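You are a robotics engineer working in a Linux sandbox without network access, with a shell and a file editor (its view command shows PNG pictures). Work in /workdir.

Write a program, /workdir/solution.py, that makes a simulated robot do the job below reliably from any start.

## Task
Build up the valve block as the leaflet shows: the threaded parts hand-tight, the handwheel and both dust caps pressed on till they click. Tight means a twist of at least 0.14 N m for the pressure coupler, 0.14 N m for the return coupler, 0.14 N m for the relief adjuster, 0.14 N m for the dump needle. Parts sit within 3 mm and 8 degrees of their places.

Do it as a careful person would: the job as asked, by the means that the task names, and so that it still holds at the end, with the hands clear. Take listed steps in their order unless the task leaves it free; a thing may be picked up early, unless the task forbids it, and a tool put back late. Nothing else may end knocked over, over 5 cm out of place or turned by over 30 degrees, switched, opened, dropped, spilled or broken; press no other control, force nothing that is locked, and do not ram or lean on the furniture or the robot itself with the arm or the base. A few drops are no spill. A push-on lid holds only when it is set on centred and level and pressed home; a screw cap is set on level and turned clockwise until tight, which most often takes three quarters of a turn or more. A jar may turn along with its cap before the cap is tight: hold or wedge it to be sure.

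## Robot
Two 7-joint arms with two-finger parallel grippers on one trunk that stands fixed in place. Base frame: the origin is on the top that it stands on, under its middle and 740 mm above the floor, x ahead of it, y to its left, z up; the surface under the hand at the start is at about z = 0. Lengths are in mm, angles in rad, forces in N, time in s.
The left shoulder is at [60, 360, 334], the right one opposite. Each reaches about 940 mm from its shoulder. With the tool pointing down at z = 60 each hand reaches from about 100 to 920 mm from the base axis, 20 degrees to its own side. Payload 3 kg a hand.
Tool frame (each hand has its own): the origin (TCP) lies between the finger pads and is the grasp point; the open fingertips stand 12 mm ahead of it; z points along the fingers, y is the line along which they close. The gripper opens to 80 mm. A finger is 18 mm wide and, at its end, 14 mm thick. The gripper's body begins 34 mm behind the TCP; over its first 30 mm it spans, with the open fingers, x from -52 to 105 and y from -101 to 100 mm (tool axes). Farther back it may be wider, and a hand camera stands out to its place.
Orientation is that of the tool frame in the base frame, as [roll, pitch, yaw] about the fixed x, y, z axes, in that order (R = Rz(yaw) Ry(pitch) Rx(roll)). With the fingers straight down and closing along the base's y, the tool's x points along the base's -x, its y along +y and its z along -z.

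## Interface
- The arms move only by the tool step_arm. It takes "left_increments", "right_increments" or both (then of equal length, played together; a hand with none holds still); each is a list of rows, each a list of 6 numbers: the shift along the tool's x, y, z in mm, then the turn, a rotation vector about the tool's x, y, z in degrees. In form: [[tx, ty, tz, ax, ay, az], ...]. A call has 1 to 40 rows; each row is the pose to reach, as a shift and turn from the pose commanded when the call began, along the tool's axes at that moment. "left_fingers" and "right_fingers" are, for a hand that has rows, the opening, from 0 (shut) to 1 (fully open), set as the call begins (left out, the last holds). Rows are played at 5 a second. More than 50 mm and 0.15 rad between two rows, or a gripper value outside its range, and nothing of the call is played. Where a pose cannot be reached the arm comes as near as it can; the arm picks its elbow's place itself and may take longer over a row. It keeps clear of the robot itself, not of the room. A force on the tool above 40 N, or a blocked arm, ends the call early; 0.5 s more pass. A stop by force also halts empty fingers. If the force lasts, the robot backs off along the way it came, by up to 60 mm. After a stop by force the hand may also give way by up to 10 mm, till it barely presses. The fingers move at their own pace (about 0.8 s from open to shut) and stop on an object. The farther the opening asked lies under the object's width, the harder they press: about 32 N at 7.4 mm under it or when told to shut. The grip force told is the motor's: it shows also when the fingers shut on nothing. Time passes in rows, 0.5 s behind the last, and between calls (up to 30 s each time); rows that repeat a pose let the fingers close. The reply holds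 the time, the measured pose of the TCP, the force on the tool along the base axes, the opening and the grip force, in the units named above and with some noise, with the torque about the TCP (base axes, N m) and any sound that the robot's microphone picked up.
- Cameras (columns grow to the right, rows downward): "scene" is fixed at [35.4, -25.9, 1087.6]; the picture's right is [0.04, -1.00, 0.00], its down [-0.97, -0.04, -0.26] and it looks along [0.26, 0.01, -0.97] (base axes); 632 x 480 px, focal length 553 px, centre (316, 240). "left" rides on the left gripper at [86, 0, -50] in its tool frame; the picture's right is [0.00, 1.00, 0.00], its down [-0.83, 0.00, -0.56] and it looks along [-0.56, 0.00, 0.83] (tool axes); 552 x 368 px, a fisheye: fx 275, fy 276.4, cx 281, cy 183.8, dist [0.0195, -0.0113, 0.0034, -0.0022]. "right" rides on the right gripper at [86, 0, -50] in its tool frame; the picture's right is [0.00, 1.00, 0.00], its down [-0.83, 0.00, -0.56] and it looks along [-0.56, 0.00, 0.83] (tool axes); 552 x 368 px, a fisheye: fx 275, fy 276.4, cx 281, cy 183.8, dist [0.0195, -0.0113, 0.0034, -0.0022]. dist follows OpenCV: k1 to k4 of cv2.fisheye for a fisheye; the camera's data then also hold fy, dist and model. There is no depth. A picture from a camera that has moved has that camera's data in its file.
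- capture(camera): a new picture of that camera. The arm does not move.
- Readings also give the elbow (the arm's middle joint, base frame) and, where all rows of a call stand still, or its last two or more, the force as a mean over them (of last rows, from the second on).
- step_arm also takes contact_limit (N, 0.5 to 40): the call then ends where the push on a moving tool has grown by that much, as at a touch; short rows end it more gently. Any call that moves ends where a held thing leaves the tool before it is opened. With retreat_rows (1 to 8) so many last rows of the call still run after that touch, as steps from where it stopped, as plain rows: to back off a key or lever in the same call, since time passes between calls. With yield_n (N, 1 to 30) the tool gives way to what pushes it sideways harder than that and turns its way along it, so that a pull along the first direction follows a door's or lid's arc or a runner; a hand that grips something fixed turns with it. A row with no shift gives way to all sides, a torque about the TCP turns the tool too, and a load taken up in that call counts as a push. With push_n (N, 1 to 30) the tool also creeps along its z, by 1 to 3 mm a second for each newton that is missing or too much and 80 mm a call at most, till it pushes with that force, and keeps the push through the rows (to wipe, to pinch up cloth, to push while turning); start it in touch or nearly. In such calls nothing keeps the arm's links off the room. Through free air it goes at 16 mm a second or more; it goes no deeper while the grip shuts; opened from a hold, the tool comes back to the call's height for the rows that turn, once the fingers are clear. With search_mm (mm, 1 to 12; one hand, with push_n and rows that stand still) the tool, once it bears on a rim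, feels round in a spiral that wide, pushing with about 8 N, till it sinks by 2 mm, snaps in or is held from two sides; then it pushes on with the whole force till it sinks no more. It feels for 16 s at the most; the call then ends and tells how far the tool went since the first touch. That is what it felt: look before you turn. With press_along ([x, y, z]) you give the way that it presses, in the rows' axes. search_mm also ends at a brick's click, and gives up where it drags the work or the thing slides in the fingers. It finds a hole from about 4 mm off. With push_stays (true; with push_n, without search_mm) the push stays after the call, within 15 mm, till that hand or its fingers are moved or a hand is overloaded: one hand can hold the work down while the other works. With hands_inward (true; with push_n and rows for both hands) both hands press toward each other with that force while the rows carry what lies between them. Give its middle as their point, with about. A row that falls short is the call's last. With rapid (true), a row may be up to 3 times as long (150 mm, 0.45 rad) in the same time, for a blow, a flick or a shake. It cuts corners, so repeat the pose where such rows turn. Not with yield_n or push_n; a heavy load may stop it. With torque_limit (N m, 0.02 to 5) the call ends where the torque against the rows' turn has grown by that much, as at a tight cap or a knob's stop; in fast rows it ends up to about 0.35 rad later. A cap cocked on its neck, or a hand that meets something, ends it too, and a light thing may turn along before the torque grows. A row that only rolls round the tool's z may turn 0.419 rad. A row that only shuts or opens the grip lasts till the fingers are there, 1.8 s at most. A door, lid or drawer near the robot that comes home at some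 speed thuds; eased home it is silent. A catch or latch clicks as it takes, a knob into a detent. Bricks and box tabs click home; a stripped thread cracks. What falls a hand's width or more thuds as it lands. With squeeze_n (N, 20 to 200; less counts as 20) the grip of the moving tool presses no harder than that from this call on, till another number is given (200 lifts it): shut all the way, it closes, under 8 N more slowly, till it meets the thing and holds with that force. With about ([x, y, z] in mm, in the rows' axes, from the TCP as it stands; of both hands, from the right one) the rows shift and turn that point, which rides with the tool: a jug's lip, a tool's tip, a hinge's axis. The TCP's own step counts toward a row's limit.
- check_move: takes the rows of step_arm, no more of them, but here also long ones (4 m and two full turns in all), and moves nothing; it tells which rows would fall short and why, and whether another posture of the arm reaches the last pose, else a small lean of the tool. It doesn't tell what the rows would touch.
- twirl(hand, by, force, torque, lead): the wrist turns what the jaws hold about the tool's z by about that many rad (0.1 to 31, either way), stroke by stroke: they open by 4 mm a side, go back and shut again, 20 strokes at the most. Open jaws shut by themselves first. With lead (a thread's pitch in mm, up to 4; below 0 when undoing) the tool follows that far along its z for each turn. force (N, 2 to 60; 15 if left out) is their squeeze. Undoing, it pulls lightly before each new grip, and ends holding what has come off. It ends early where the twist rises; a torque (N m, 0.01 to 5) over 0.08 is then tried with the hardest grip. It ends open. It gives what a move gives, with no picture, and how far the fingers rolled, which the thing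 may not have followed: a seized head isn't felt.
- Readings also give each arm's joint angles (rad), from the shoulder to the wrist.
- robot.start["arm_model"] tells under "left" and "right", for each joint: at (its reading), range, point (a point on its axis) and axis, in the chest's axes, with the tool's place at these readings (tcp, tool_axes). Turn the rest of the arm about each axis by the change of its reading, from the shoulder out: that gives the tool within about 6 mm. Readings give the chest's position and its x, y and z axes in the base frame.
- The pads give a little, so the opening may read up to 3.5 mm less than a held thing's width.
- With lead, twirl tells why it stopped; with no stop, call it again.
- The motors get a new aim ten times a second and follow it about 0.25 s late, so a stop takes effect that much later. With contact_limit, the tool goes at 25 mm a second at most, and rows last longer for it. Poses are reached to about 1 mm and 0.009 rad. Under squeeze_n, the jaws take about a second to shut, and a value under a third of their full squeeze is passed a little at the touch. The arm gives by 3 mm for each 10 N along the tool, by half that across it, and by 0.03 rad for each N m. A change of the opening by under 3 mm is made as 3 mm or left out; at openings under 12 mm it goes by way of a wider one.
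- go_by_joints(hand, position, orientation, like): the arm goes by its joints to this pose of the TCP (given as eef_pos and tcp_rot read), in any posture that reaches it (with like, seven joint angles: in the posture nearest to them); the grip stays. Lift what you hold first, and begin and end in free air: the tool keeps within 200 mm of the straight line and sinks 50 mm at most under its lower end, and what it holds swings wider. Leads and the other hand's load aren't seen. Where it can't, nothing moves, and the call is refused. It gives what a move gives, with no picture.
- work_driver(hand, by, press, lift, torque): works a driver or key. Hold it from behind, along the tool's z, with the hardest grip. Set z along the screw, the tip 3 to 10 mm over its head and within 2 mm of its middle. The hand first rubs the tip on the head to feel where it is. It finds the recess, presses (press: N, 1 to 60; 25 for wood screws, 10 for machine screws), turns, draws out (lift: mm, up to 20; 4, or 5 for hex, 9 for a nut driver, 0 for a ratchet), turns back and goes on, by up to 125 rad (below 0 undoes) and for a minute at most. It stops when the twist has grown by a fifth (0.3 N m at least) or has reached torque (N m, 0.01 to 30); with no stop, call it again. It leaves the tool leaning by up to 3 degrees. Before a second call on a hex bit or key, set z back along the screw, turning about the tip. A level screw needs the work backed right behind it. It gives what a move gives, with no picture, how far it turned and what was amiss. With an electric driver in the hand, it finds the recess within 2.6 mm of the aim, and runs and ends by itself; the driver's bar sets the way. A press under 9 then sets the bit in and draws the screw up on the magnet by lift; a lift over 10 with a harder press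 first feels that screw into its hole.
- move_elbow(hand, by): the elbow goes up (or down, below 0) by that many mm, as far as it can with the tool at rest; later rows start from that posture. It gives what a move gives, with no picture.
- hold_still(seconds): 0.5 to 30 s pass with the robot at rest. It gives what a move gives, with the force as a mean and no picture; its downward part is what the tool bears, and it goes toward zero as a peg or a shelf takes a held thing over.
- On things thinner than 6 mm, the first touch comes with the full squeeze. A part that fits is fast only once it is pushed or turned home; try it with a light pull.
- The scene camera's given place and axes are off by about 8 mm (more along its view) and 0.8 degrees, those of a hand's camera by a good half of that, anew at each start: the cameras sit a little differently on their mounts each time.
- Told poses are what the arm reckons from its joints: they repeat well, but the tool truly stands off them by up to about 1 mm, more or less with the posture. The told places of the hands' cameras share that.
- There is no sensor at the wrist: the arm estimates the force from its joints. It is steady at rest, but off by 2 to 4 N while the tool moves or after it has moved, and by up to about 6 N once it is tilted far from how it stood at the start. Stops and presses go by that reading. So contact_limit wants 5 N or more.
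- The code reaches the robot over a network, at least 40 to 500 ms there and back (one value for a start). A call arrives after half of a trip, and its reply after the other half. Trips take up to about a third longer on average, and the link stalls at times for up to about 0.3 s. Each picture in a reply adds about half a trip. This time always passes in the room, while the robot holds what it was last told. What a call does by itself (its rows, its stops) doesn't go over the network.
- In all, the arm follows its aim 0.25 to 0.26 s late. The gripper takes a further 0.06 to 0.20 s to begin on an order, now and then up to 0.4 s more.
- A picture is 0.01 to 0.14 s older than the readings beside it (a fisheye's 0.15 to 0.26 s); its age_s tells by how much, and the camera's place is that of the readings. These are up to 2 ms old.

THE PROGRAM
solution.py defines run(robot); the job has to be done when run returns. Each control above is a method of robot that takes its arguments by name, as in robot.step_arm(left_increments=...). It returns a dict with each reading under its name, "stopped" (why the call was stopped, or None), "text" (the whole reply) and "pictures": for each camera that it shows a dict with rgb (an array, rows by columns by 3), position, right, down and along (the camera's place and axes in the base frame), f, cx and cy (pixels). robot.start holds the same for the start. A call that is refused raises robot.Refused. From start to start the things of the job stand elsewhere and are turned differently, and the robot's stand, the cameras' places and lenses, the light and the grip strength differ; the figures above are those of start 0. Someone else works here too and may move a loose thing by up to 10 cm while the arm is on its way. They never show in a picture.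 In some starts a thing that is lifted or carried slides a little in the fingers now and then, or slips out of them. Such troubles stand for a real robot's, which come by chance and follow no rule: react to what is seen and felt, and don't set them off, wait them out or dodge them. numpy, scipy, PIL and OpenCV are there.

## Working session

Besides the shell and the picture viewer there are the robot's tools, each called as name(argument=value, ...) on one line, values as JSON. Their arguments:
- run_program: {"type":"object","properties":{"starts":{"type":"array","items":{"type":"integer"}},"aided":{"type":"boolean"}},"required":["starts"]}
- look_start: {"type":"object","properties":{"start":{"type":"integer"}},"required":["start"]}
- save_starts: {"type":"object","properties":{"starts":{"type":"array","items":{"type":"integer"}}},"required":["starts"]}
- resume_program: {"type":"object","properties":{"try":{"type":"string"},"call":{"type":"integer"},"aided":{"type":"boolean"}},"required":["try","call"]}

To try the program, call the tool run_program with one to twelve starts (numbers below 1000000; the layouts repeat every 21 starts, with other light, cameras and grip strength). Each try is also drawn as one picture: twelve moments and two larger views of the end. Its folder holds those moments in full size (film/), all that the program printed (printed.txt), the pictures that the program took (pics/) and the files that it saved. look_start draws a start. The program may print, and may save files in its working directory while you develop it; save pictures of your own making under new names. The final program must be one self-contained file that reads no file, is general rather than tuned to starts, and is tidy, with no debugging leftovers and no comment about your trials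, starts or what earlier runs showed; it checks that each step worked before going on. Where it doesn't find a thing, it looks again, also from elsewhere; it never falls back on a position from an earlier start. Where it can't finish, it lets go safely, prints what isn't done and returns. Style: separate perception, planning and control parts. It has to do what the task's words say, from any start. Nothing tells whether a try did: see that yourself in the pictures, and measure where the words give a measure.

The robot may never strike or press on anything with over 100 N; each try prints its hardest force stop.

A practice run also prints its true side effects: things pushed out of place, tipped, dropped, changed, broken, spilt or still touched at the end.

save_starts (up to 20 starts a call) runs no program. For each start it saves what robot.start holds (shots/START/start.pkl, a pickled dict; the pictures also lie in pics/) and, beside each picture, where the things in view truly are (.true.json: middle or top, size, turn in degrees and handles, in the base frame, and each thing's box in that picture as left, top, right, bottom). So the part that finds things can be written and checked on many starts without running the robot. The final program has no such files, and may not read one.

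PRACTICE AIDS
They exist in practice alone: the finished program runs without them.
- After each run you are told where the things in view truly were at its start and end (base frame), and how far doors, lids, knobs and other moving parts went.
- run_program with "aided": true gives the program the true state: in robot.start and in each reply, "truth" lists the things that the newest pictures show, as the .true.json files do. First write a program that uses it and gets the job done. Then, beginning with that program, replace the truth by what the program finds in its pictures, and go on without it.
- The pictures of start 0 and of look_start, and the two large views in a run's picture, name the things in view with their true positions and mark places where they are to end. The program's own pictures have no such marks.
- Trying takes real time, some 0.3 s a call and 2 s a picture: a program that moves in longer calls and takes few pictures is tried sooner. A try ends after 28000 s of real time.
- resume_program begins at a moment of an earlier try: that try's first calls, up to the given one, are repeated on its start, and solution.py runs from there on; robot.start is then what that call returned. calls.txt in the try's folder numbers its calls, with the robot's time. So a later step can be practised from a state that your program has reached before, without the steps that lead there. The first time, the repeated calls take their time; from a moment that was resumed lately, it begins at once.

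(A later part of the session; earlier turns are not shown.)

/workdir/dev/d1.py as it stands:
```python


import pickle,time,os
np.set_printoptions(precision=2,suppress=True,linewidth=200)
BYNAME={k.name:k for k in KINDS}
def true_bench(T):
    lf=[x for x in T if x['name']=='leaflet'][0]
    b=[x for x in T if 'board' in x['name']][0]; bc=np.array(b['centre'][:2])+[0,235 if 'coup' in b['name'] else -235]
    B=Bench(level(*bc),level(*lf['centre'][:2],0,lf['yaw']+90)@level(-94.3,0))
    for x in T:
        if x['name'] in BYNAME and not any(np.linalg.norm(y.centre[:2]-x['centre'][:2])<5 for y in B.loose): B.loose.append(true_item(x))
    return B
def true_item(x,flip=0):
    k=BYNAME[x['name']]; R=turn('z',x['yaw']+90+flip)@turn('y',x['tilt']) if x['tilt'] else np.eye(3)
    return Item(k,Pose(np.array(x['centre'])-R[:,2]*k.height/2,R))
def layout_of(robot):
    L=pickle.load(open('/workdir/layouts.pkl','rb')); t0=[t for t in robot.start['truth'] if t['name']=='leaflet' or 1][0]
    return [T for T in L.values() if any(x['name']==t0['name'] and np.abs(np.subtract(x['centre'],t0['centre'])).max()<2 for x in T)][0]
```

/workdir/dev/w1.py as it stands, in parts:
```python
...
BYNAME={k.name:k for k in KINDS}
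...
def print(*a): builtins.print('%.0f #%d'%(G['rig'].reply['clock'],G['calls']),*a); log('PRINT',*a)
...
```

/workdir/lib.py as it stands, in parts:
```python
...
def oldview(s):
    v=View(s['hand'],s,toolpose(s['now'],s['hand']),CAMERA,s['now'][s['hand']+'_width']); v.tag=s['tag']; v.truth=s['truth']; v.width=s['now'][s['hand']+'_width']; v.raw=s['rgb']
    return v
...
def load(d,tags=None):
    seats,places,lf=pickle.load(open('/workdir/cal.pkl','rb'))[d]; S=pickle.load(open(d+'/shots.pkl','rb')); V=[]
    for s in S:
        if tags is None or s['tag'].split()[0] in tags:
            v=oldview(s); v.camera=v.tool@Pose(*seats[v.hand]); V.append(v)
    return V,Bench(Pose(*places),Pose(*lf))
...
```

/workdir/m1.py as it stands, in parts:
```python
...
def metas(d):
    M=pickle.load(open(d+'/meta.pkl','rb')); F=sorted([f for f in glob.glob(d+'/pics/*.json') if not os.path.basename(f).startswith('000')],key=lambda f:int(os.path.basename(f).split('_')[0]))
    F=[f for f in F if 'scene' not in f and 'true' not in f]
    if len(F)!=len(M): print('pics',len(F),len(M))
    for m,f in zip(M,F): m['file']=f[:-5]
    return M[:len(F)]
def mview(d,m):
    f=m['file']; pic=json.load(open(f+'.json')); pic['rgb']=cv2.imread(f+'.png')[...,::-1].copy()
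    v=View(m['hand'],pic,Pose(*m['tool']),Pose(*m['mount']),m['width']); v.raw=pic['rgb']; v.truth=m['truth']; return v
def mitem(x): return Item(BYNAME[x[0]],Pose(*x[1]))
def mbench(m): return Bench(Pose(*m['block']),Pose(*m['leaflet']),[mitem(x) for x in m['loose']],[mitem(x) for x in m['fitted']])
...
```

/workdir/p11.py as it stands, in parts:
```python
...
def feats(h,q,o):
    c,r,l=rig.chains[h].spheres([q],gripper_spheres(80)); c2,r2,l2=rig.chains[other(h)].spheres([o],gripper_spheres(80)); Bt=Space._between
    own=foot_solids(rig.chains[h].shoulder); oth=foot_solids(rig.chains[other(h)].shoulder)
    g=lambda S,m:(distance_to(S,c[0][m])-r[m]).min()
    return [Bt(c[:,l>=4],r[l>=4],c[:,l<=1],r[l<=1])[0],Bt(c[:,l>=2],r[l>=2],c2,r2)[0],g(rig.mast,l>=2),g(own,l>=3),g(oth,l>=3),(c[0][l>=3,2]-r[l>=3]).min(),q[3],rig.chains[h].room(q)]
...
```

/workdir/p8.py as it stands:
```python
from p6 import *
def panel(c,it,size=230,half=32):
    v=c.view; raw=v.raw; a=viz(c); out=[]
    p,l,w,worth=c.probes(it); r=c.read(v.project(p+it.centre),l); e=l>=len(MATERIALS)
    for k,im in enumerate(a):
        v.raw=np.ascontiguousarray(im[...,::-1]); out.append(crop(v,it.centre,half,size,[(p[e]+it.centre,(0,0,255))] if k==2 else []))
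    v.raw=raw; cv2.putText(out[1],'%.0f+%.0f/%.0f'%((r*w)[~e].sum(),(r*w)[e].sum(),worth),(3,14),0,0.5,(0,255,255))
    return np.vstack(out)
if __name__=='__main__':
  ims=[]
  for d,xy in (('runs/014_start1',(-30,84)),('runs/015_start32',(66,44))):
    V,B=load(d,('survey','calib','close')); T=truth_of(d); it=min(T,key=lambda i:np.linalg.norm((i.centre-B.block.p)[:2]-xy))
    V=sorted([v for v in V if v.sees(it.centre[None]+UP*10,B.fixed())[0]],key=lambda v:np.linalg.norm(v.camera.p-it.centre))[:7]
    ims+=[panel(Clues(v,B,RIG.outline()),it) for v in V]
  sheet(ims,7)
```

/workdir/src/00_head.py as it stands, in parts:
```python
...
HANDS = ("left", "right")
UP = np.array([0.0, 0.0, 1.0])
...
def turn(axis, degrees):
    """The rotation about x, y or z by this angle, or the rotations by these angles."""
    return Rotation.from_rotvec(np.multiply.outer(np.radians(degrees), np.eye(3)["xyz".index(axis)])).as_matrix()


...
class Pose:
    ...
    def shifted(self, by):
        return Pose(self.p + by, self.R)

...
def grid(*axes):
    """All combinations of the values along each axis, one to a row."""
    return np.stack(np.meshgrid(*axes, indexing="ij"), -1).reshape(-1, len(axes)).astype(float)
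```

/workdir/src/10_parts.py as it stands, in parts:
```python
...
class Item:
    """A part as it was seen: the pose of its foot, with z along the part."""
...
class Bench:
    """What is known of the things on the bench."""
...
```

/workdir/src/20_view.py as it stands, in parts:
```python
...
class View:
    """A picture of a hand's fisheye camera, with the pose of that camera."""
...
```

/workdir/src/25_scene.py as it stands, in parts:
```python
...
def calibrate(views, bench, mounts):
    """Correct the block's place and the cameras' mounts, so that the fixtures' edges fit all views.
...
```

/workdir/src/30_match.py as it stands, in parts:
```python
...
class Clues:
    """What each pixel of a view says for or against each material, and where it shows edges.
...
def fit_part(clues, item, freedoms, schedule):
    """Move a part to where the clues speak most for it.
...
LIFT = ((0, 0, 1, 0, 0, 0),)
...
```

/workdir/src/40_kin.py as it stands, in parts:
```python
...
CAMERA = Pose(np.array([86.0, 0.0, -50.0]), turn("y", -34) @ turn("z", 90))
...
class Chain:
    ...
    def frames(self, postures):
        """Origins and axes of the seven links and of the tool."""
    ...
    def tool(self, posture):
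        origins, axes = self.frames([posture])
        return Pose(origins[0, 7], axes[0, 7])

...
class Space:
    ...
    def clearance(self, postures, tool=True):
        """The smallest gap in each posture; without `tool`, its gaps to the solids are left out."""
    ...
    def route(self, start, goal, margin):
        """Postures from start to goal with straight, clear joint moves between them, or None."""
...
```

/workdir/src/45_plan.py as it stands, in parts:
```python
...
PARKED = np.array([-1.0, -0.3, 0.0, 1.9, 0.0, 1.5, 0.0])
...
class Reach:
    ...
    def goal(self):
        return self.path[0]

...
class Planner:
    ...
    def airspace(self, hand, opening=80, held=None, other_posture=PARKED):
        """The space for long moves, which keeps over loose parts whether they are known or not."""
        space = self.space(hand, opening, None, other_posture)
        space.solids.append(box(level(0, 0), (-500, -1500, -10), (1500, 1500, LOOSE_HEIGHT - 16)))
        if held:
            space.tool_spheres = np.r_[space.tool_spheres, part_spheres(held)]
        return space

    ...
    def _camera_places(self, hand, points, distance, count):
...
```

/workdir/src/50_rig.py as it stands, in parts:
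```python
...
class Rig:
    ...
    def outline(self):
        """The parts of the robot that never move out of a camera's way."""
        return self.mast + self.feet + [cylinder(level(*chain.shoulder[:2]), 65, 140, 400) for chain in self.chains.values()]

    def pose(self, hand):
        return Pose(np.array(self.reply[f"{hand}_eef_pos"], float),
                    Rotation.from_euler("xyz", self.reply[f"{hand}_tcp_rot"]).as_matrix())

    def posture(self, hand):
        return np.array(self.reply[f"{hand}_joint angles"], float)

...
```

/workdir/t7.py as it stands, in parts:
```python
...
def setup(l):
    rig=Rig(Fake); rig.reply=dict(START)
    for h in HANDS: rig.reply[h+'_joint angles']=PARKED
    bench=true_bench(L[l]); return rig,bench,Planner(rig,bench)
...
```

View /workdir/v/a.png

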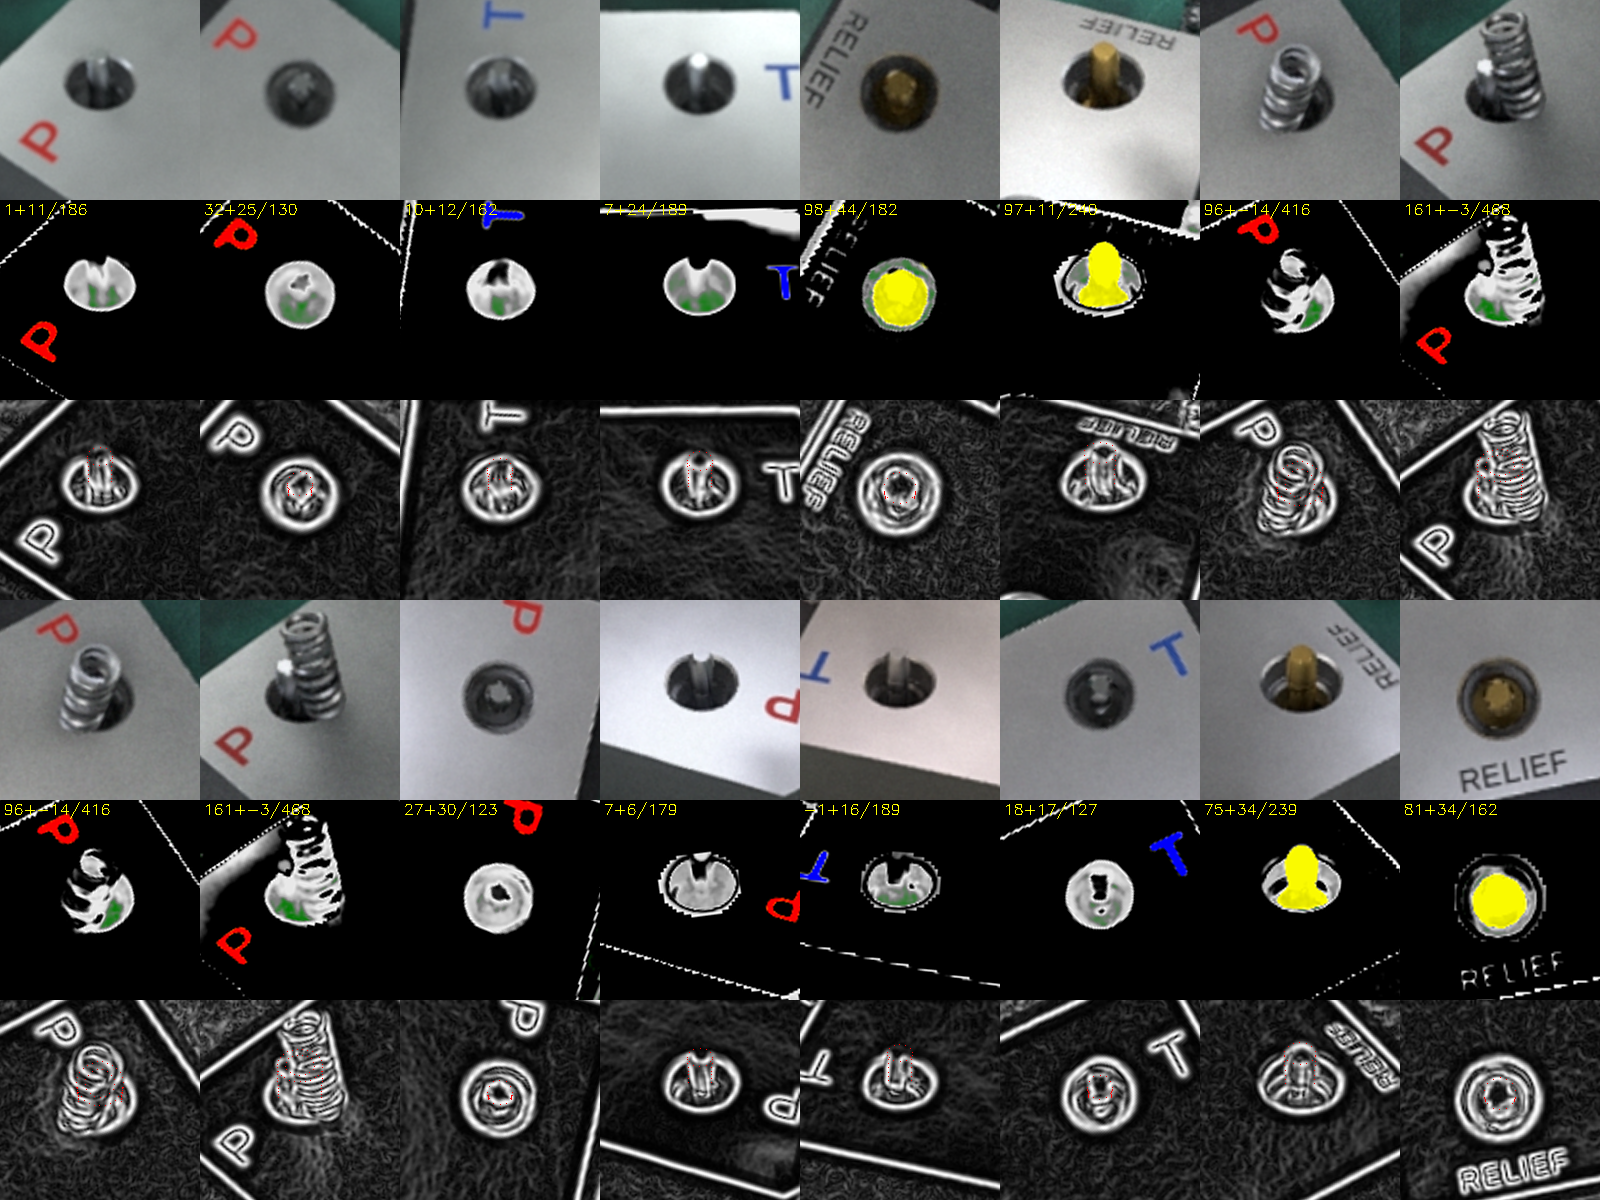

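```bash
cd /workdir && cat > m3.py <<'E'
from m1 import *
GH={'check poppet':36,'relief poppet':36,'check spring':26,'relief spring':26,'pressure coupler':46,'return coupler':39,'relief adjuster':31,'dump needle':36,'pressure dust cap':15,'return dust cap':17,'dump handwheel':15}
def held_cases():
    out=[]
    for d in sorted(glob.glob('runs/013*')):
        st=int(d.split('start')[1]); S=pickle.load(open(d+'/shots.pkl','rb')); B=true_bench(L[st%21]); mounts={h:CAMERA for h in HANDS}
        V=[oldview(s) for s in S if s['tag'] in('block','board','clamp')]; calibrate(V,B,mounts)
        for s in S:
            t=s['tag'].split(' ',1)
            if t[0] in('1','4') and s['now'][s['hand']+'_width']>2:
                v=oldview(s); v.camera=v.tool@mounts[v.hand]; k=BYNAME[t[1]]
                it=Item(k,Pose(v.tool.p+v.tool.z*GH[k.name],v.tool.R@turn('y',180)))
                tr=min([x for x in s['truth'] if x['name']==k.name],key=lambda x:np.linalg.norm(v.tool.p-x['centre']))
                out.append((d[5:]+' '+t[0],v,B,it,np.array(tr['centre']),tr['tilt']))
        del S
    for d in ('runs/017_start0','runs/017_start3'):
        last=None
        for m in metas(d):
            if m['load'] and m['step']!=last:
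                last=m['step']; v=mview(d,m); it=mitem(m['load']); it.pose=v.tool@it.pose
                tr=min([x for x in m['truth'] if x['name']==it.kind.name],key=lambda x:np.linalg.norm(v.tool.p-x['centre']))
                out.append((d[5:],v,mbench(m),it,np.array(tr['centre']),tr['tilt']))
    return out
if __name__=='__main__':
    C=held_cases(); pickle.dump([(a,v.__dict__,(B.block.p,B.block.R,B.leaflet.p,B.leaflet.R),it.kind.name,it.pose.p,it.pose.R,c,t) for a,v,B,it,c,t in C],open('held.pkl','wb')); print(len(C))
E
cat > m4.py <<'E'
from m1 import *
def cases():
    for a,vd,b,k,p,R,c,t in pickle.load(open('held.pkl','rb')):
        v=View.__new__(View); v.__dict__.update(vd); yield a,v,Bench(Pose(*b[:2]),Pose(*b[2:])),Item(BYNAME[k],Pose(p,R)),c,t
if __name__=='__main__':
  rows=[]
  for a,v,B,it,c,t in cases():
    cl=Clues(v,B,RIG.outline(),False)
    prof=[fit_part([cl],Item(it.kind,it.pose.shifted(dz*UP)),LIFT,((1,0),)).match for dz in (-6,-4.5,-3,-1.5,0,1.5,3)]
    f=fit_part([cl],it,LIFT,((1.5,4),(.6,1),(.3,1)))
    rows.append((it.kind.name,f"{it.kind.name[:16]:16} {a:14} true dz {(c-it.centre)[2]:4.1f} fit {(f.centre-it.centre)[2]:4.1f} m{f.match:.2f} {np.array(prof)}"))
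  for r in sorted(rows): print(r[1])
E
sed -i 's/^    C=held_cases(); pickle.dump(\[(a,v.__dict__/    C=held_cases()\n    for c in C: c[1].tool=(c[1].tool.p,c[1].tool.R); c[1].camera=(c[1].camera.p,c[1].camera.R)\n    pickle.dump([(a,v.__dict__/' m3.py
sed -i 's/v.__dict__.update(vd); yield/v.__dict__.update(vd); v.tool=Pose(*v.tool); v.camera=Pose(*v.camera); yield/' m4.py
export OMP_NUM_THREADS=1; python m3.py && python m4.py
```

```text
73
check poppet     013_start0 1   true dz  0.3 fit  1.2 m0.36 [0.03 0.04 0.1  0.15 0.3  0.35 0.22]
check poppet     013_start0 1   true dz  0.9 fit  1.2 m0.34 [0.02 0.03 0.08 0.11 0.25 0.33 0.19]
check poppet     013_start0 4   true dz -0.0 fit  1.2 m0.42 [0.04 0.05 0.11 0.17 0.33 0.41 0.27]
check poppet     013_start10 1  true dz -0.0 fit  0.3 m0.36 [0.12 0.14 0.18 0.23 0.35 0.28 0.17]
check poppet     013_start10 4  true dz  0.2 fit  0.3 m0.38 [0.07 0.14 0.15 0.24 0.38 0.32 0.2 ]
check poppet     013_start4 1   true dz  0.2 fit  0.0 m0.35 [0.07 0.12 0.17 0.23 0.35 0.3  0.18]
check poppet     013_start4 4   true dz -0.6 fit  0.3 m0.42 [0.12 0.18 0.2  0.28 0.42 0.35 0.23]
check poppet     013_start7 1   true dz  0.4 fit  1.2 m0.34 [0.16 0.17 0.17 0.2  0.26 0.33 0.24]
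check poppet     013_start7 1   true dz -0.1 fit  1.2 m0.33 [0.13 0.15 0.16 0.19 0.26 0.33 0.26]
check poppet     013_start7 4   true dz  0.1 fit  1.5 m0.42 [0.1  0.12 0.17 0.22 0.32 0.42 0.33]
check poppet     013_start7 4   true dz -0.1 fit  0.9 m0.36 [0.07 0.12 0.17 0.21 0.32 0.34 0.25]
check poppet     013_start8 1   true dz -0.0 fit  2.4 m0.18 [0.08 0.07 0.09 0.1  0.11 0.16 0.18]
check poppet     013_start8 1   true dz -0.1 fit  0.6 m0.17 [0.04 0.05 0.08 0.08 0.15 0.12 0.03]
check poppet     013_start8 4   true dz -0.0 fit  1.2 m0.25 [0.03 0.03 0.06 0.1  0.16 0.25 0.21]
check poppet     013_start8 4   true dz -0.1 fit  0.6 m0.26 [0.   0.02 0.08 0.13 0.23 0.23 0.13]
check poppet     017_start0     true dz  0.8 fit  1.5 m0.18 [0.15 0.14 0.12 0.11 0.12 0.18 0.11]
check poppet     017_start0     true dz -0.0 fit  1.2 m0.13 [0.05 0.07 0.05 0.05 0.07 0.13 0.05]
check poppet     017_start3     true dz  0.0 fit  0.0 m0.16 [0.13 0.1  0.12 0.09 0.16 0.12 0.03]
check poppet     017_start3     true dz  0.9 fit  0.6 m0.23 [0.07 0.08 0.12 0.13 0.21 0.17 0.12]
check spring     013_start0 1   true dz  0.1 fit  1.2 m0.36 [0.22 0.21 0.22 0.24 0.3  0.36 0.3 ]
check spring     013_start0 1   true dz -0.0 fit -0.9 m0.47 [0.37 0.37 0.4  0.43 0.47 0.44 0.47]
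check spring     013_start0 4   true dz -0.0 fit  1.5 m0.38 [0.23 0.24 0.22 0.25 0.33 0.38 0.28]
check spring     013_start0 4   true dz -0.3 fit  0.0 m0.44 [0.31 0.33 0.36 0.38 0.44 0.42 0.41]
check spring     013_start10 1  true dz  0.1 fit  2.1 m0.32 [0.25 0.25 0.26 0.29 0.3  0.31 0.28]
check spring     013_start10 1  true dz  0.5 fit  1.5 m0.29 [0.22 0.24 0.23 0.24 0.26 0.29 0.28]
check spring     013_start10 4  true dz  0.4 fit  1.2 m0.45 [0.32 0.32 0.35 0.38 0.42 0.44 0.4 ]
check spring     013_start10 4  true dz  0.4 fit  1.5 m0.40 [0.26 0.29 0.29 0.3  0.34 0.4  0.39]
check spring     013_start4 1   true dz -0.2 fit  0.6 m0.43 [0.28 0.3  0.36 0.39 0.42 0.41 0.43]
check spring     013_start4 4   true dz  0.4 fit  0.6 m0.45 [0.3  0.3  0.35 0.38 0.4  0.4  0.42]
check spring     013_start7 1   true dz  0.1 fit -0.6 m0.43 [0.33 0.36 0.38 0.37 0.42 0.41 0.39]
check spring     013_start7 1   true dz  0.3 fit  1.5 m0.18 [0.08 0.11 0.11 0.12 0.14 0.18 0.16]
check spring     013_start7 4   true dz  0.3 fit -0.6 m0.31 [0.24 0.25 0.28 0.29 0.29 0.29 0.27]
check spring     013_start7 4   true dz  0.5 fit  2.1 m0.29 [0.19 0.19 0.21 0.21 0.25 0.27 0.28]
check spring     013_start8 1   true dz -0.6 fit  2.1 m0.38 [0.22 0.25 0.26 0.29 0.32 0.35 0.36]
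check spring     013_start8 4   true dz -0.1 fit  2.4 m0.34 [0.21 0.23 0.24 0.25 0.28 0.3  0.32]
check spring     017_start0     true dz  0.4 fit  0.6 m0.44 [0.32 0.31 0.34 0.39 0.43 0.46 0.43]
check spring     017_start3     true dz -0.1 fit  0.3 m0.50 [0.28 0.32 0.35 0.38 0.46 0.41 0.38]
dump handwheel   013_start3 1   true dz -0.1 fit  0.0 m0.78 [0.35 0.46 0.51 0.67 0.78 0.61 0.5 ]
dump handwheel   013_start3 4   true dz  0.5 fit -0.3 m0.82 [0.36 0.48 0.53 0.74 0.82 0.66 0.56]
dump needle      013_start0 1   true dz -2.6 fit  0.0 m0.35 [0.21 0.21 0.27 0.35 0.35 0.27 0.22]
dump needle      013_start0 4   true dz -1.9 fit -1.8 m0.35 [0.14 0.15 0.24 0.34 0.33 0.25 0.2 ]
dump needle      013_start4 1   true dz  0.1 fit  0.3 m0.23 [0.02 0.05 0.09 0.12 0.23 0.22 0.26]
dump needle      013_start4 4   true dz  0.2 fit  0.3 m0.30 [0.05 0.09 0.14 0.17 0.3  0.28 0.32]
dump needle      013_start8 1   true dz -0.8 fit  2.1 m0.25 [0.16 0.15 0.14 0.15 0.16 0.23 0.23]
dump needle      013_start8 4   true dz  0.1 fit  2.1 m0.18 [0.04 0.05 0.07 0.08 0.09 0.18 0.17]
pressure coupler 013_start10 1  true dz  0.4 fit  2.1 m0.31 [0.16 0.18 0.19 0.21 0.23 0.3  0.28]
pressure coupler 013_start10 4  true dz -0.3 fit  1.5 m0.32 [0.15 0.18 0.18 0.21 0.26 0.32 0.27]
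pressure coupler 013_start4 1   true dz -0.0 fit  1.8 m0.29 [0.12 0.15 0.15 0.21 0.24 0.28 0.24]
pressure coupler 013_start4 4   true dz -0.9 fit  0.9 m0.45 [0.24 0.29 0.32 0.37 0.41 0.45 0.4 ]
pressure dust ca 013_start7 1   true dz -0.5 fit  0.9 m0.78 [0.45 0.49 0.58 0.67 0.76 0.77 0.63]
pressure dust ca 013_start7 4   true dz  0.5 fit  0.3 m0.78 [0.47 0.51 0.58 0.68 0.77 0.77 0.63]
pressure dust ca 013_start8 1   true dz -0.3 fit -0.3 m0.78 [0.47 0.51 0.59 0.7  0.78 0.76 0.62]
pressure dust ca 013_start8 4   true dz  0.2 fit -0.3 m0.80 [0.48 0.53 0.6  0.7  0.8  0.76 0.62]
relief adjuster  013_start10 1  true dz -0.0 fit  0.3 m0.11 [-0.25 -0.2  -0.11 -0.04  0.07  0.04 -0.03]
relief adjuster  013_start10 4  true dz -0.1 fit  0.6 m0.66 [0.25 0.31 0.4  0.52 0.63 0.65 0.63]
relief poppet    017_start0     true dz -0.3 fit  0.9 m0.58 [0.31 0.38 0.42 0.48 0.56 0.56 0.49]
relief poppet    017_start3     true dz  0.4 fit  0.9 m0.41 [0.18 0.19 0.24 0.27 0.36 0.37 0.25]
relief spring    013_start10 1  true dz  0.2 fit -0.9 m0.58 [0.47 0.5  0.5  0.56 0.56 0.58 0.52]
relief spring    013_start10 4  true dz -0.2 fit  0.0 m0.71 [0.5  0.53 0.55 0.64 0.71 0.66 0.57]
relief spring    013_start3 1   true dz -0.3 fit  0.3 m0.62 [0.46 0.49 0.52 0.56 0.61 0.56 0.51]
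relief spring    013_start3 4   true dz -0.1 fit  0.0 m0.63 [0.48 0.5  0.52 0.57 0.63 0.57 0.5 ]
relief spring    013_start8 1   true dz -0.3 fit  1.8 m0.52 [0.34 0.36 0.35 0.41 0.47 0.52 0.53]
relief spring    013_start8 4   true dz -0.0 fit  1.8 m0.53 [0.34 0.35 0.36 0.42 0.48 0.53 0.53]
return coupler   013_start0 1   true dz  0.3 fit  0.9 m0.21 [0.08 0.09 0.09 0.13 0.17 0.2  0.11]
return coupler   013_start0 4   true dz -0.6 fit  0.9 m0.20 [0.02 0.04 0.05 0.11 0.18 0.16 0.1 ]
return coupler   013_start4 1   true dz -0.5 fit  0.6 m0.20 [0.05 0.07 0.09 0.11 0.16 0.18 0.12]
return coupler   013_start4 4   true dz -0.0 fit  1.5 m0.15 [0.03 0.04 0.05 0.09 0.12 0.15 0.07]
return dust cap  013_start0 1   true dz  0.2 fit  0.6 m0.75 [0.48 0.53 0.59 0.68 0.72 0.75 0.67]
return dust cap  013_start0 4   true dz -0.6 fit  0.3 m0.76 [0.47 0.5  0.56 0.69 0.74 0.75 0.68]
return dust cap  013_start10 1  true dz -0.3 fit  1.5 m0.63 [0.29 0.37 0.41 0.45 0.58 0.63 0.59]
return dust cap  013_start10 4  true dz  0.1 fit  1.5 m0.79 [0.39 0.49 0.52 0.58 0.72 0.79 0.74]
return dust cap  013_start3 1   true dz  0.2 fit  2.7 m0.75 [0.34 0.39 0.44 0.52 0.61 0.64 0.74]
return dust cap  013_start3 4   true dz  0.4 fit  2.7 m0.75 [0.36 0.42 0.47 0.53 0.63 0.66 0.74]
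```

```bash
cd /workdir && cat > r1.py <<'E'
from t7 import *
bad=0;n=0;T=[];out=[]
for l in (0,3,9,17):
    rig,bench,plan=setup(l)
    for h in HANDS:
        pts=bench.block.p+grid((-130,-28,28),(-60,0,60),(40,))
        R=plan._camera_places(h,pts,155,120); sp=plan.airspace(h)
        for r in R[:25]:
            t=time.time(); w=sp.route(r.posture,PARKED,15); T.append(time.time()-t); n+=1
            if w is None: bad+=1; out.append((l,h,r.posture)); print(l,h,r.posture,r.goal.p,sp.clearance(r.posture[None]),round(r.cost,1),flush=True)
print(n,bad,np.mean(T),np.max(T)); pickle.dump(out,open('r1.pkl','wb'))
E
OMP_NUM_THREADS=1 python r1.py; cat p11.py; grep '!!' runs/017_start3/log.txt | cut -c1-230 | uniq | awk '!s[$0]++' | head -20
```

```text
0 right [-0.49  0.7   1.22  2.43 -0.82  0.63 -0.99] [359.17  10.25 114.2 ] [39.33] 1.4
17 left [-0.26  0.83  1.28  2.25 -1.07  0.98 -3.32] [335.59 -73.89 127.29] [40.] 2.0
186 2 0.11458365507023309 2.440082311630249
from t7 import *
import re
rig,bench,plan=setup(0); D=[]
for d in glob.glob('runs/01[4-6]*/moves.pkl'):
    for h,a,b,o,res in pickle.load(open(d,'rb')): D.append((h,a,b,o,res is not None))
for f in glob.glob('runs/01[7-9]*/log.txt'):
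    for l in open(f):
        m=re.search(r'!! go_by_joints (\w+).*\] (\[.*\]) (\[.*\])',l)
        if m: D.append((m[1],np.array(eval(m[2])),np.array(eval(m[3])),PARKED,False))
def feats(h,q,o):
    c,r,l=rig.chains[h].spheres([q],gripper_spheres(80)); c2,r2,l2=rig.chains[other(h)].spheres([o],gripper_spheres(80)); Bt=Space._between
    own=foot_solids(rig.chains[h].shoulder); oth=foot_solids(rig.chains[other(h)].shoulder)
    g=lambda S,m:(distance_to(S,c[0][m])-r[m]).min()
    return [Bt(c[:,l>=4],r[l>=4],c[:,l<=1],r[l<=1])[0],Bt(c[:,l>=2],r[l>=2],c2,r2)[0],g(rig.mast,l>=2),g(own,l>=3),g(oth,l>=3),(c[0][l>=3,2]-r[l>=3]).min(),q[3],rig.chains[h].room(q)]
print('self other mast ownfoot otherfoot table j4 room')
seen=[]
for h,a,b,o,ok in D:
    if not ok and not any(np.abs(b-s).max()<0.25 for s in seen): seen.append(b); print(h[0],np.round(b,2),np.round(feats(h,b,o),2))
for h in HANDS:
    F=np.array([feats(hh,b,o) for hh,a,b,o,ok in D if ok and hh==h]); print(h,len(F)); print(np.sort(F,0)[[0,1,2,4,8,16,32]].round(1)); print(np.sort(F[:,6])[::-1][[0,1,2,4,8,16,32,64]])
   46.6 #30   !! go_by_joints left the robot refused: it found no way there; nothing moved [ 358.9 -421.5  112.1] [1.03, 1.3, 0.42, 0.64, -0.31, 1.08, -0.58] [1.12, 1.07, 0.22, 0.99, 0.03, 1.02, 0.45]
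   46.6 #30   !! go_by_joints left the robot refused: it found no way there; nothing moved [ 358.9 -421.5  112.1] [1.03, 1.3, 0.42, 0.64, -0.31, 1.08, -0.58] [1.07, 1.19, 0.32, 0.81, -0.14, 1.05, -0.07]
  233.1 #147   !! go_by_joints left the robot refused: it found no way there; nothing moved [336.  216.8  75.1] [2.18, -0.05, -1.8, 2.98, -0.32, 0.15, -0.87] [1.76, 0.5, -0.66, 2.14, 0.5, 0.66, -1.33]
  471.1 #282   !! go_by_joints left the robot refused: it found no way there; nothing moved [371.6 200.1 175. ] [0.99, -0.3, -0.47, 2.82, -0.66, 0.73, -0.36] [1.76, -0.68, -1.47, 2.94, -1.24, 0.72, -0.64]
  472.8 #283   !! go_by_joints left the robot refused: it found no way there; nothing moved [357.1 201.7 163.5] [1.32, -0.46, -0.91, 2.89, -0.92, 0.69, -0.52] [1.76, -0.68, -1.47, 2.94, -1.24, 0.72, -0.64]
  561.9 #343   !! go_by_joints left the robot refused: it found no way there; nothing moved [297.6 154.2 105.3] [2.06, -0.49, -1.47, 2.83, -1.06, 0.81, -3.33] [1.71, -0.51, -1.39, 2.96, -1.1, 0.57, -3.34]
  573.6 #350   !! go_by_joints left the robot refused: it found no way there; nothing moved [324.3 128.4  97.8] [1.39, 0.07, -0.6, 2.7, -0.25, 0.66, -0.43] [1.71, -0.52, -1.39, 2.96, -1.1, 0.58, -1.5]
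  577.1 #351   !! go_by_joints left the robot refused: it found no way there; nothing moved [341.4 172.2 127.1] [1.48, -0.21, -0.92, 2.84, -0.65, 0.6, -0.98] [1.71, -0.52, -1.39, 2.96, -1.1, 0.58, -1.5]
  588.9 #359   !! go_by_joints left the robot refused: it found no way there; nothing moved [302.2 163.5  98. ] [1.4, -0.1, -0.78, 2.9, 0.18, 0.47, -2.49] [1.69, -0.49, -1.37, 2.96, -1.08, 0.55, -2.57]
  593.6 #361   !! go_by_joints left the robot refused: it found no way there; nothing moved [302.3 178.4 114.5] [1.58, -0.35, -1.14, 2.95, -0.64, 0.52, -2.56] [1.69, -0.49, -1.37, 2.96, -1.08, 0.55, -2.57]
  609.9 #369   !! go_by_joints left the robot refused: it found no way there; nothing moved [344.5 206.7 120.2] [1.54, -0.18, -1.06, 2.79, -0.42, 0.72, -1.04] [1.71, -0.51, -1.38, 2.96, -1.1, 0.57, -2.03]
  611.6 #370   !! go_by_joints left the robot refused: it found no way there; nothing moved [329.4 203.7 115.7] [1.58, -0.33, -1.18, 2.88, -0.73, 0.63, -1.56] [1.71, -0.51, -1.38, 2.96, -1.1, 0.57, -2.03]
```

```bash
cd /workdir && cat >> p11.py <<'E'
print()
for h in HANDS:
  seen=[]
  for hh,a,b,o,ok in sorted(D,key=lambda d:-d[2][3]):
    if hh==h and b[3]>2.7 and abs(b[4])>0.7 and not any(np.abs(b-s)[:5].max()<0.2 for s in seen):
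        seen.append(b); org=rig.chains[h].frames([b])[0][0]; w=org[4]-rig.chains[h].shoulder
        print(h[0],'ok ' if ok else 'REF',np.round(b,2),np.round(feats(h,b,o)[:4]),'wrist',w.round(),'elbow z',org[3,2].round())
E
OMP_NUM_THREADS=1 python p11.py | tail -48
```

```text
r ok  [ 0.79 -0.15  0.06  2.9   0.81  0.38  1.24] [ 70. 295. 176. 184.] wrist [169. 193.   1.] elbow z 659.0
r ok  [-1.58 -0.81  1.54  2.9   1.31  0.84  1.63] [ 60. 293. 151. 182.] wrist [255. -35. -19.] elbow z 554.0
r ok  [-1.16 -0.72  1.55  2.9   0.99  0.74  1.61] [ 60. 277.  74. 159.] wrist [246.  76. -24.] elbow z 573.0
r ok  [-1.31 -1.17  1.65  2.89  1.09  1.26 -1.27] [ 61. 233.  33. 116.] wrist [254.  40. -33.] elbow z 452.0
r ok  [ 0.7  -0.05 -0.76  2.89  0.76  0.49 -2.19] [ 71. 507. 308. 148.] wrist [258. -13. -26.] elbow z 653.0
r ok  [-2.27 -1.36  1.34  2.88  1.09  1.49  1.89] [ 67. 385. 229. 181.] wrist [ 164. -198.   51.] elbow z 418.0
r ok  [-2.04 -0.5   1.6   2.88  0.75  0.52  1.57] [ 65. 422. 244. 164.] wrist [ 228. -126.  -33.] elbow z 610.0
r ok  [ 1.21 -1.02 -1.07  2.88 -0.98  1.34 -0.15] [ 27. 510. 315. 179.] wrist [247.   7.  90.] elbow z 533.0
r ok  [ 1.34 -0.01 -0.13  2.87  0.7   0.1  -1.01] [ 74. 237.  59. 197.] wrist [ 93. 247. -31.] elbow z 651.0
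r ok  [-0.62 -0.52 -0.62  2.87 -0.85  0.88 -1.05] [ 64. 479. 222. 195.] wrist [  74. -243.   80.] elbow z 641.0
r ok  [-1.83 -0.59  1.4   2.86  1.04  0.69 -1.65] [ 73. 387. 216. 190.] wrist [ 242. -121.    0.] elbow z 605.0
r ok  [-0.26 -0.34  0.29  2.86  0.8   0.39  1.59] [ 76. 464. 227. 256.] wrist [265.  11.  58.] elbow z 658.0
r ok  [-1.71 -0.6   1.61  2.85  1.    0.63  0.47] [ 76. 346. 201. 173.] wrist [269. -43. -30.] elbow z 592.0
r ok  [ 0.41 -0.52  0.81  2.84  0.71  0.88 -2.44] [ 78. 214.  77. 196.] wrist [ 83. 253.  72.] elbow z 636.0
r ok  [-0.33 -0.13  0.77  2.83  0.85  0.27 -0.7 ] [ 79. 409. 233. 204.] wrist [254. 117.   2.] elbow z 655.0
r ok  [-1.4   0.1   1.13  2.81  1.46 -0.   -1.17] [ 82. 549. 325. 166.] wrist [273. -74. -33.] elbow z 645.0
r ok  [-2.04  0.26  1.83  2.81  2.56 -0.47 -2.03] [ 21. 583. 341.  60.] wrist [281. -57.  -0.] elbow z 645.0
r ok  [ 0.39  0.15  0.59  2.8   2.79 -0.49  0.01] [ 53. 329. 152.  60.] wrist [155. 237. -54.] elbow z 637.0
r ok  [-1.33 -0.03  1.02  2.8   1.21  0.29 -2.25] [ 83. 512. 299. 201.] wrist [274. -88. -15.] elbow z 651.0
r ok  [-1.17 -0.29  1.68  2.8   0.77  0.42  0.05] [ 83. 374. 173. 201.] wrist [254. 135. -27.] elbow z 634.0
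r ok  [-1.16  0.59  1.42  2.8  -0.81  0.61 -2.5 ] [ 31. 401. 224. 188.] wrist [272.  90. -40.] elbow z 590.0
r ok  [-1.99 -1.31  1.43  2.8   1.23  1.3   1.02] [ 84. 322. 178. 183.] wrist [ 249. -143.   34.] elbow z 426.0
r ok  [ 0.6  -0.39 -1.01  2.79 -0.85  0.38 -2.53] [ 65. 582. 328. 228.] wrist [ 265. -120.   46.] elbow z 643.0
r ok  [-1.18  0.   -0.55  2.79 -0.96  0.36 -0.26] [ 74. 539. 305. 173.] wrist [ -46. -290.  -15.] elbow z 650.0
r ok  [-0.56 -0.02 -0.71  2.78 -0.92  0.42 -0.32] [ 76. 537. 302. 179.] wrist [  89. -281.  -11.] elbow z 651.0
r ok  [-2.7  -0.69  1.71  2.78  0.95  0.67  1.44] [ 87. 503. 311. 190.] wrist [ 144. -257.  -36.] elbow z 571.0
r ok  [ 0.36  0.09  0.55  2.77  2.49 -0.35  0.09] [ 87. 335. 188. 101.] wrist [181. 235. -34.] elbow z 643.0
r ok  [-2.27 -0.87  1.66  2.77  1.08  0.9   1.65] [ 88. 431. 247. 199.] wrist [ 233. -186.  -28.] elbow z 531.0
r ok  [-0.37  0.15 -1.38  2.77 -2.74 -0.38 -0.82] [ 32. 552. 326. 105.] wrist [ -57. -294.  -19.] elbow z 644.0
r ok  [ 1.96 -0.66 -1.38  2.76 -0.73  0.9  -2.08] [ 59. 321. 205. 234.] wrist [255. 160.  28.] elbow z 592.0
r ok  [ 1.02 -0.3  -0.34  2.76 -0.71  0.74 -1.16] [ 84. 336. 228. 236.] wrist [230. 182.  75.] elbow z 659.0
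r ok  [-0.41 -0.   -0.9   2.76 -1.79  0.04 -0.65] [ 31. 539. 304. 169.] wrist [  79. -293.   -8.] elbow z 650.0
r ok  [ 0.28 -0.12  0.15  2.76 -0.89  0.74 -0.88] [ 80. 398. 255. 208.] wrist [274. 128.  28.] elbow z 658.0
r ok  [-1.73 -0.34  1.75  2.76  0.83  0.46  1.61] [ 90. 392. 242. 225.] wrist [302.   1. -27.] elbow z 627.0
r ok  [-0.76 -0.92  1.    2.75  0.94  1.05  0.13] [ 90. 298.  34. 272.] wrist [253. 112. 125.] elbow z 561.0
r ok  [-2.4   0.22  1.22  2.75  1.96 -0.27 -1.26] [ 90. 568. 322. 145.] wrist [ 118. -280.  -30.] elbow z 636.0
r ok  [ 1.4   0.67 -1.47  2.75  1.2   0.73 -0.35] [ 90. 333. 194. 193.] wrist [303. -33. -24.] elbow z 576.0
r ok  [-2.69 -0.19  1.59  2.74  1.71  0.08  0.3 ] [ 91. 525. 303. 207.] wrist [ 139. -274.   -7.] elbow z 644.0
r ok  [-1.14 -0.28  0.68  2.74  0.71  0.64 -2.16] [ 92. 454. 248. 242.] wrist [ 274. -130.   61.] elbow z 655.0
r ok  [-1.18 -0.76  1.61  2.73  1.2   0.83  1.75] [ 93. 267.  63. 246.] wrist [287. 124. -10.] elbow z 560.0
r ok  [-1.71 -1.21  1.52  2.72  1.34  1.06  0.16] [ 94. 259. 132. 242.] wrist [309. -52.  15.] elbow z 450.0
r ok  [-0.68  0.06 -1.    2.72 -1.96 -0.06 -0.57] [ 38. 548. 316. 181.] wrist [ -35. -312.  -12.] elbow z 646.0
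r ok  [0.36 0.04 0.14 2.72 1.34 0.16 0.23] [ 94. 420. 265. 225.] wrist [275. 151. -14.] elbow z 646.0
r ok  [-0.87  0.06  0.74  2.72  1.53  0.01 -2.4 ] [ 94. 520. 317. 223.] wrist [312. -39. -15.] elbow z 645.0
r ok  [1.06 0.05 0.12 2.71 1.18 0.66 0.64] [ 95. 193.  39. 207.] wrist [122. 292. -16.] elbow z 645.0
r ok  [-2.67  0.3   1.48  2.71  2.48 -0.5  -0.86] [ 46. 565. 314.  88.] wrist [ 118. -295.   -7.] elbow z 634.0
r ok  [-0.13  0.1  -0.43  2.71 -1.28  0.25 -0.67] [ 81. 543. 315. 170.] wrist [ 269. -169.  -28.] elbow z 640.0
r ok  [ 1.71  0.08 -0.49  2.7   0.71  0.52  0.8 ] [ 97. 183.  53. 221.] wrist [111. 301. -19.] elbow z 643.0
```

```bash
cd /workdir && OMP_NUM_THREADS=1 python p11.py | grep -E "^l (ok|REF)" | head -32; python - <<'E'
import pickle
S=pickle.load(open('/workdir/shots/0/start.pkl','rb'))
for h in ('left','right'): print(h,S['arm_model'][h]['range'],S['arm_model'][h]['axis'])
E
```

```text
l REF [ 1.71 -0.51 -1.39  2.96 -1.1   0.57 -3.34] [ 42. 383. 186. 152.] wrist [219. -91. -20.] elbow z 617.0
l ok  [-1.06 -0.47 -0.29  2.91 -0.76  0.89 -0.94] [ 69. 457. 210. 176.] wrist [ 50. 238.  76.] elbow z 651.0
l ok  [-1.67 -0.61  0.68  2.9   0.9   1.08  0.75] [ 57. 410. 200. 168.] wrist [141. 198.  83.] elbow z 629.0
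l REF [ 0.77 -0.62 -1.47  2.89 -1.17  0.79 -3.29] [ 64. 623. 362. 162.] wrist [209. 156. -13.] elbow z 596.0
l ok  [-0.3  -0.54  0.5   2.88  0.72  1.05  0.68] [ 65. 427. 166. 174.] wrist [241. -56.  89.] elbow z 642.0
l REF [-0.81  1.06  1.6   2.87 -1.4   1.09 -2.16] [ 69. 275.  43. 197.] wrist [ 170. -205.   -9.] elbow z 490.0
l ok  [ 1.35 -0.13 -0.52  2.87 -1.02  0.39 -1.16] [ 74. 274. 145. 191.] wrist [ 178. -199.   -2.] elbow z 656.0
l ok  [-0.21 -0.48 -0.96  2.87 -0.73  0.88 -3.37] [ 75. 522. 260. 189.] wrist [101. 244.  42.] elbow z 636.0
l REF [ 1.84 -0.99 -1.44  2.86 -1.31  1.17 -3.4 ] [ 72. 379. 200. 157.] wrist [ 245. -112.   12.] elbow z 517.0
l ok  [ 0.62 -0.5  -1.26  2.86 -0.97  0.78 -2.76] [ 76. 597. 338. 212.] wrist [220. 157.  14.] elbow z 623.0
l ok  [ 1.39 -0.48 -1.45  2.85 -0.97  0.58 -0.99] [ 77. 556. 357. 175.] wrist [274.   8. -10.] elbow z 619.0
l REF [ 1.36 -1.03 -1.56  2.83 -1.38  1.07 -3.44] [ 79. 543. 332. 170.] wrist [276.  34. -10.] elbow z 497.0
l ok  [ 1.81  0.63 -1.58  2.82  0.82  1.01 -0.57] [ 28. 300. 127. 126.] wrist [277. -50. -17.] elbow z 590.0
l ok  [ 1.51  0.17 -1.6   2.81 -2.66 -0.37 -0.28] [ 17. 447. 273.  94.] wrist [283.  28. -19.] elbow z 646.0
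l ok  [-0.53  0.13  1.58  2.81  2.77 -0.36 -2.26] [ 13. 289. 100.  42.] wrist [ 140. -249.  -20.] elbow z 647.0
l ok  [ 1.64 -0.54 -1.59  2.8  -1.08  0.62 -3.41] [ 83. 497. 292. 197.] wrist [286. -25. -20.] elbow z 604.0
l ok  [-0.56  0.48  1.55  2.8  -1.02  0.58 -1.74] [ 83. 213.  52. 220.] wrist [ 150. -245.  -19.] elbow z 613.0
l ok  [ 1.46 -0.8  -0.99  2.8  -1.13  1.12 -3.36] [ 84. 421. 293. 226.] wrist [254. -96. 101.] elbow z 587.0
l ok  [-0.55  0.07 -0.11  2.8  -2.67 -0.49 -2.67] [ 32. 548. 316.  43.] wrist [227. 178. -37.] elbow z 644.0
l ok  [ 0.67 -0.15 -1.2   2.78 -1.82  0.18 -2.59] [ 87. 557. 314. 207.] wrist [256. 150.   3.] elbow z 651.0
l ok  [-0.15  0.08 -0.19  2.74 -1.69 -0.02 -1.8 ] [ 92. 531. 312. 232.] wrist [289. 104. -28.] elbow z 643.0
l ok  [ 0.68 -0.18 -0.58  2.74 -0.71  0.68 -0.69] [ 92. 520. 306. 229.] wrist [305. -29.  43.] elbow z 657.0
l ok  [ 1.08 -0.61 -0.54  2.73 -0.96  1.06 -3.32] [ 93. 418. 326. 271.] wrist [ 244. -121.  149.] elbow z 634.0
l ok  [ 0.76 -1.03 -1.37  2.73 -1.22  1.36 -3.39] [ 93. 671. 398. 200.] wrist [236. 197.  50.] elbow z 510.0
l ok  [ 0.21 -0.17  0.    2.72 -0.77  0.39 -1.71] [ 94. 485. 268. 291.] wrist [304. -67.  53.] elbow z 659.0
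left [[-2.86234, 2.86234], [-1.72788, 1.72788], [-2.86234, 2.86234], [0.10472, 3.03687], [-2.86234, 2.86234], [-0.57596, 3.12414], [-3.64774, 2.07694]] [[0.0, 0.0, -1.0], [0.1916, 0.9815, 0.0], [-0.0489, 0.0095, -0.9988], [0.2718, 0.9623, -0.0041], [-0.7609, 0.2175, 0.6114], [0.2748, 0.9615, 0.0], [-0.0001, 0.0001, 1.0]]
right [[-2.86234, 2.86234], [-1.72788, 1.72788], [-2.86234, 2.86234], [0.10472, 3.03687], [-2.86234, 2.86234], [-0.57596, 3.12414], [-3.64774, 2.07694]] [[0.0, 0.0, 1.0], [-0.0522, 0.9986, 0.0], [-0.3213, -0.0168, 0.9468], [-0.1301, 0.9911, -0.0266], [0.9018, 0.1072, -0.4186], [-0.1181, 0.993, -0.0003], [-0.0009, -0.0004, -1.0]]
```

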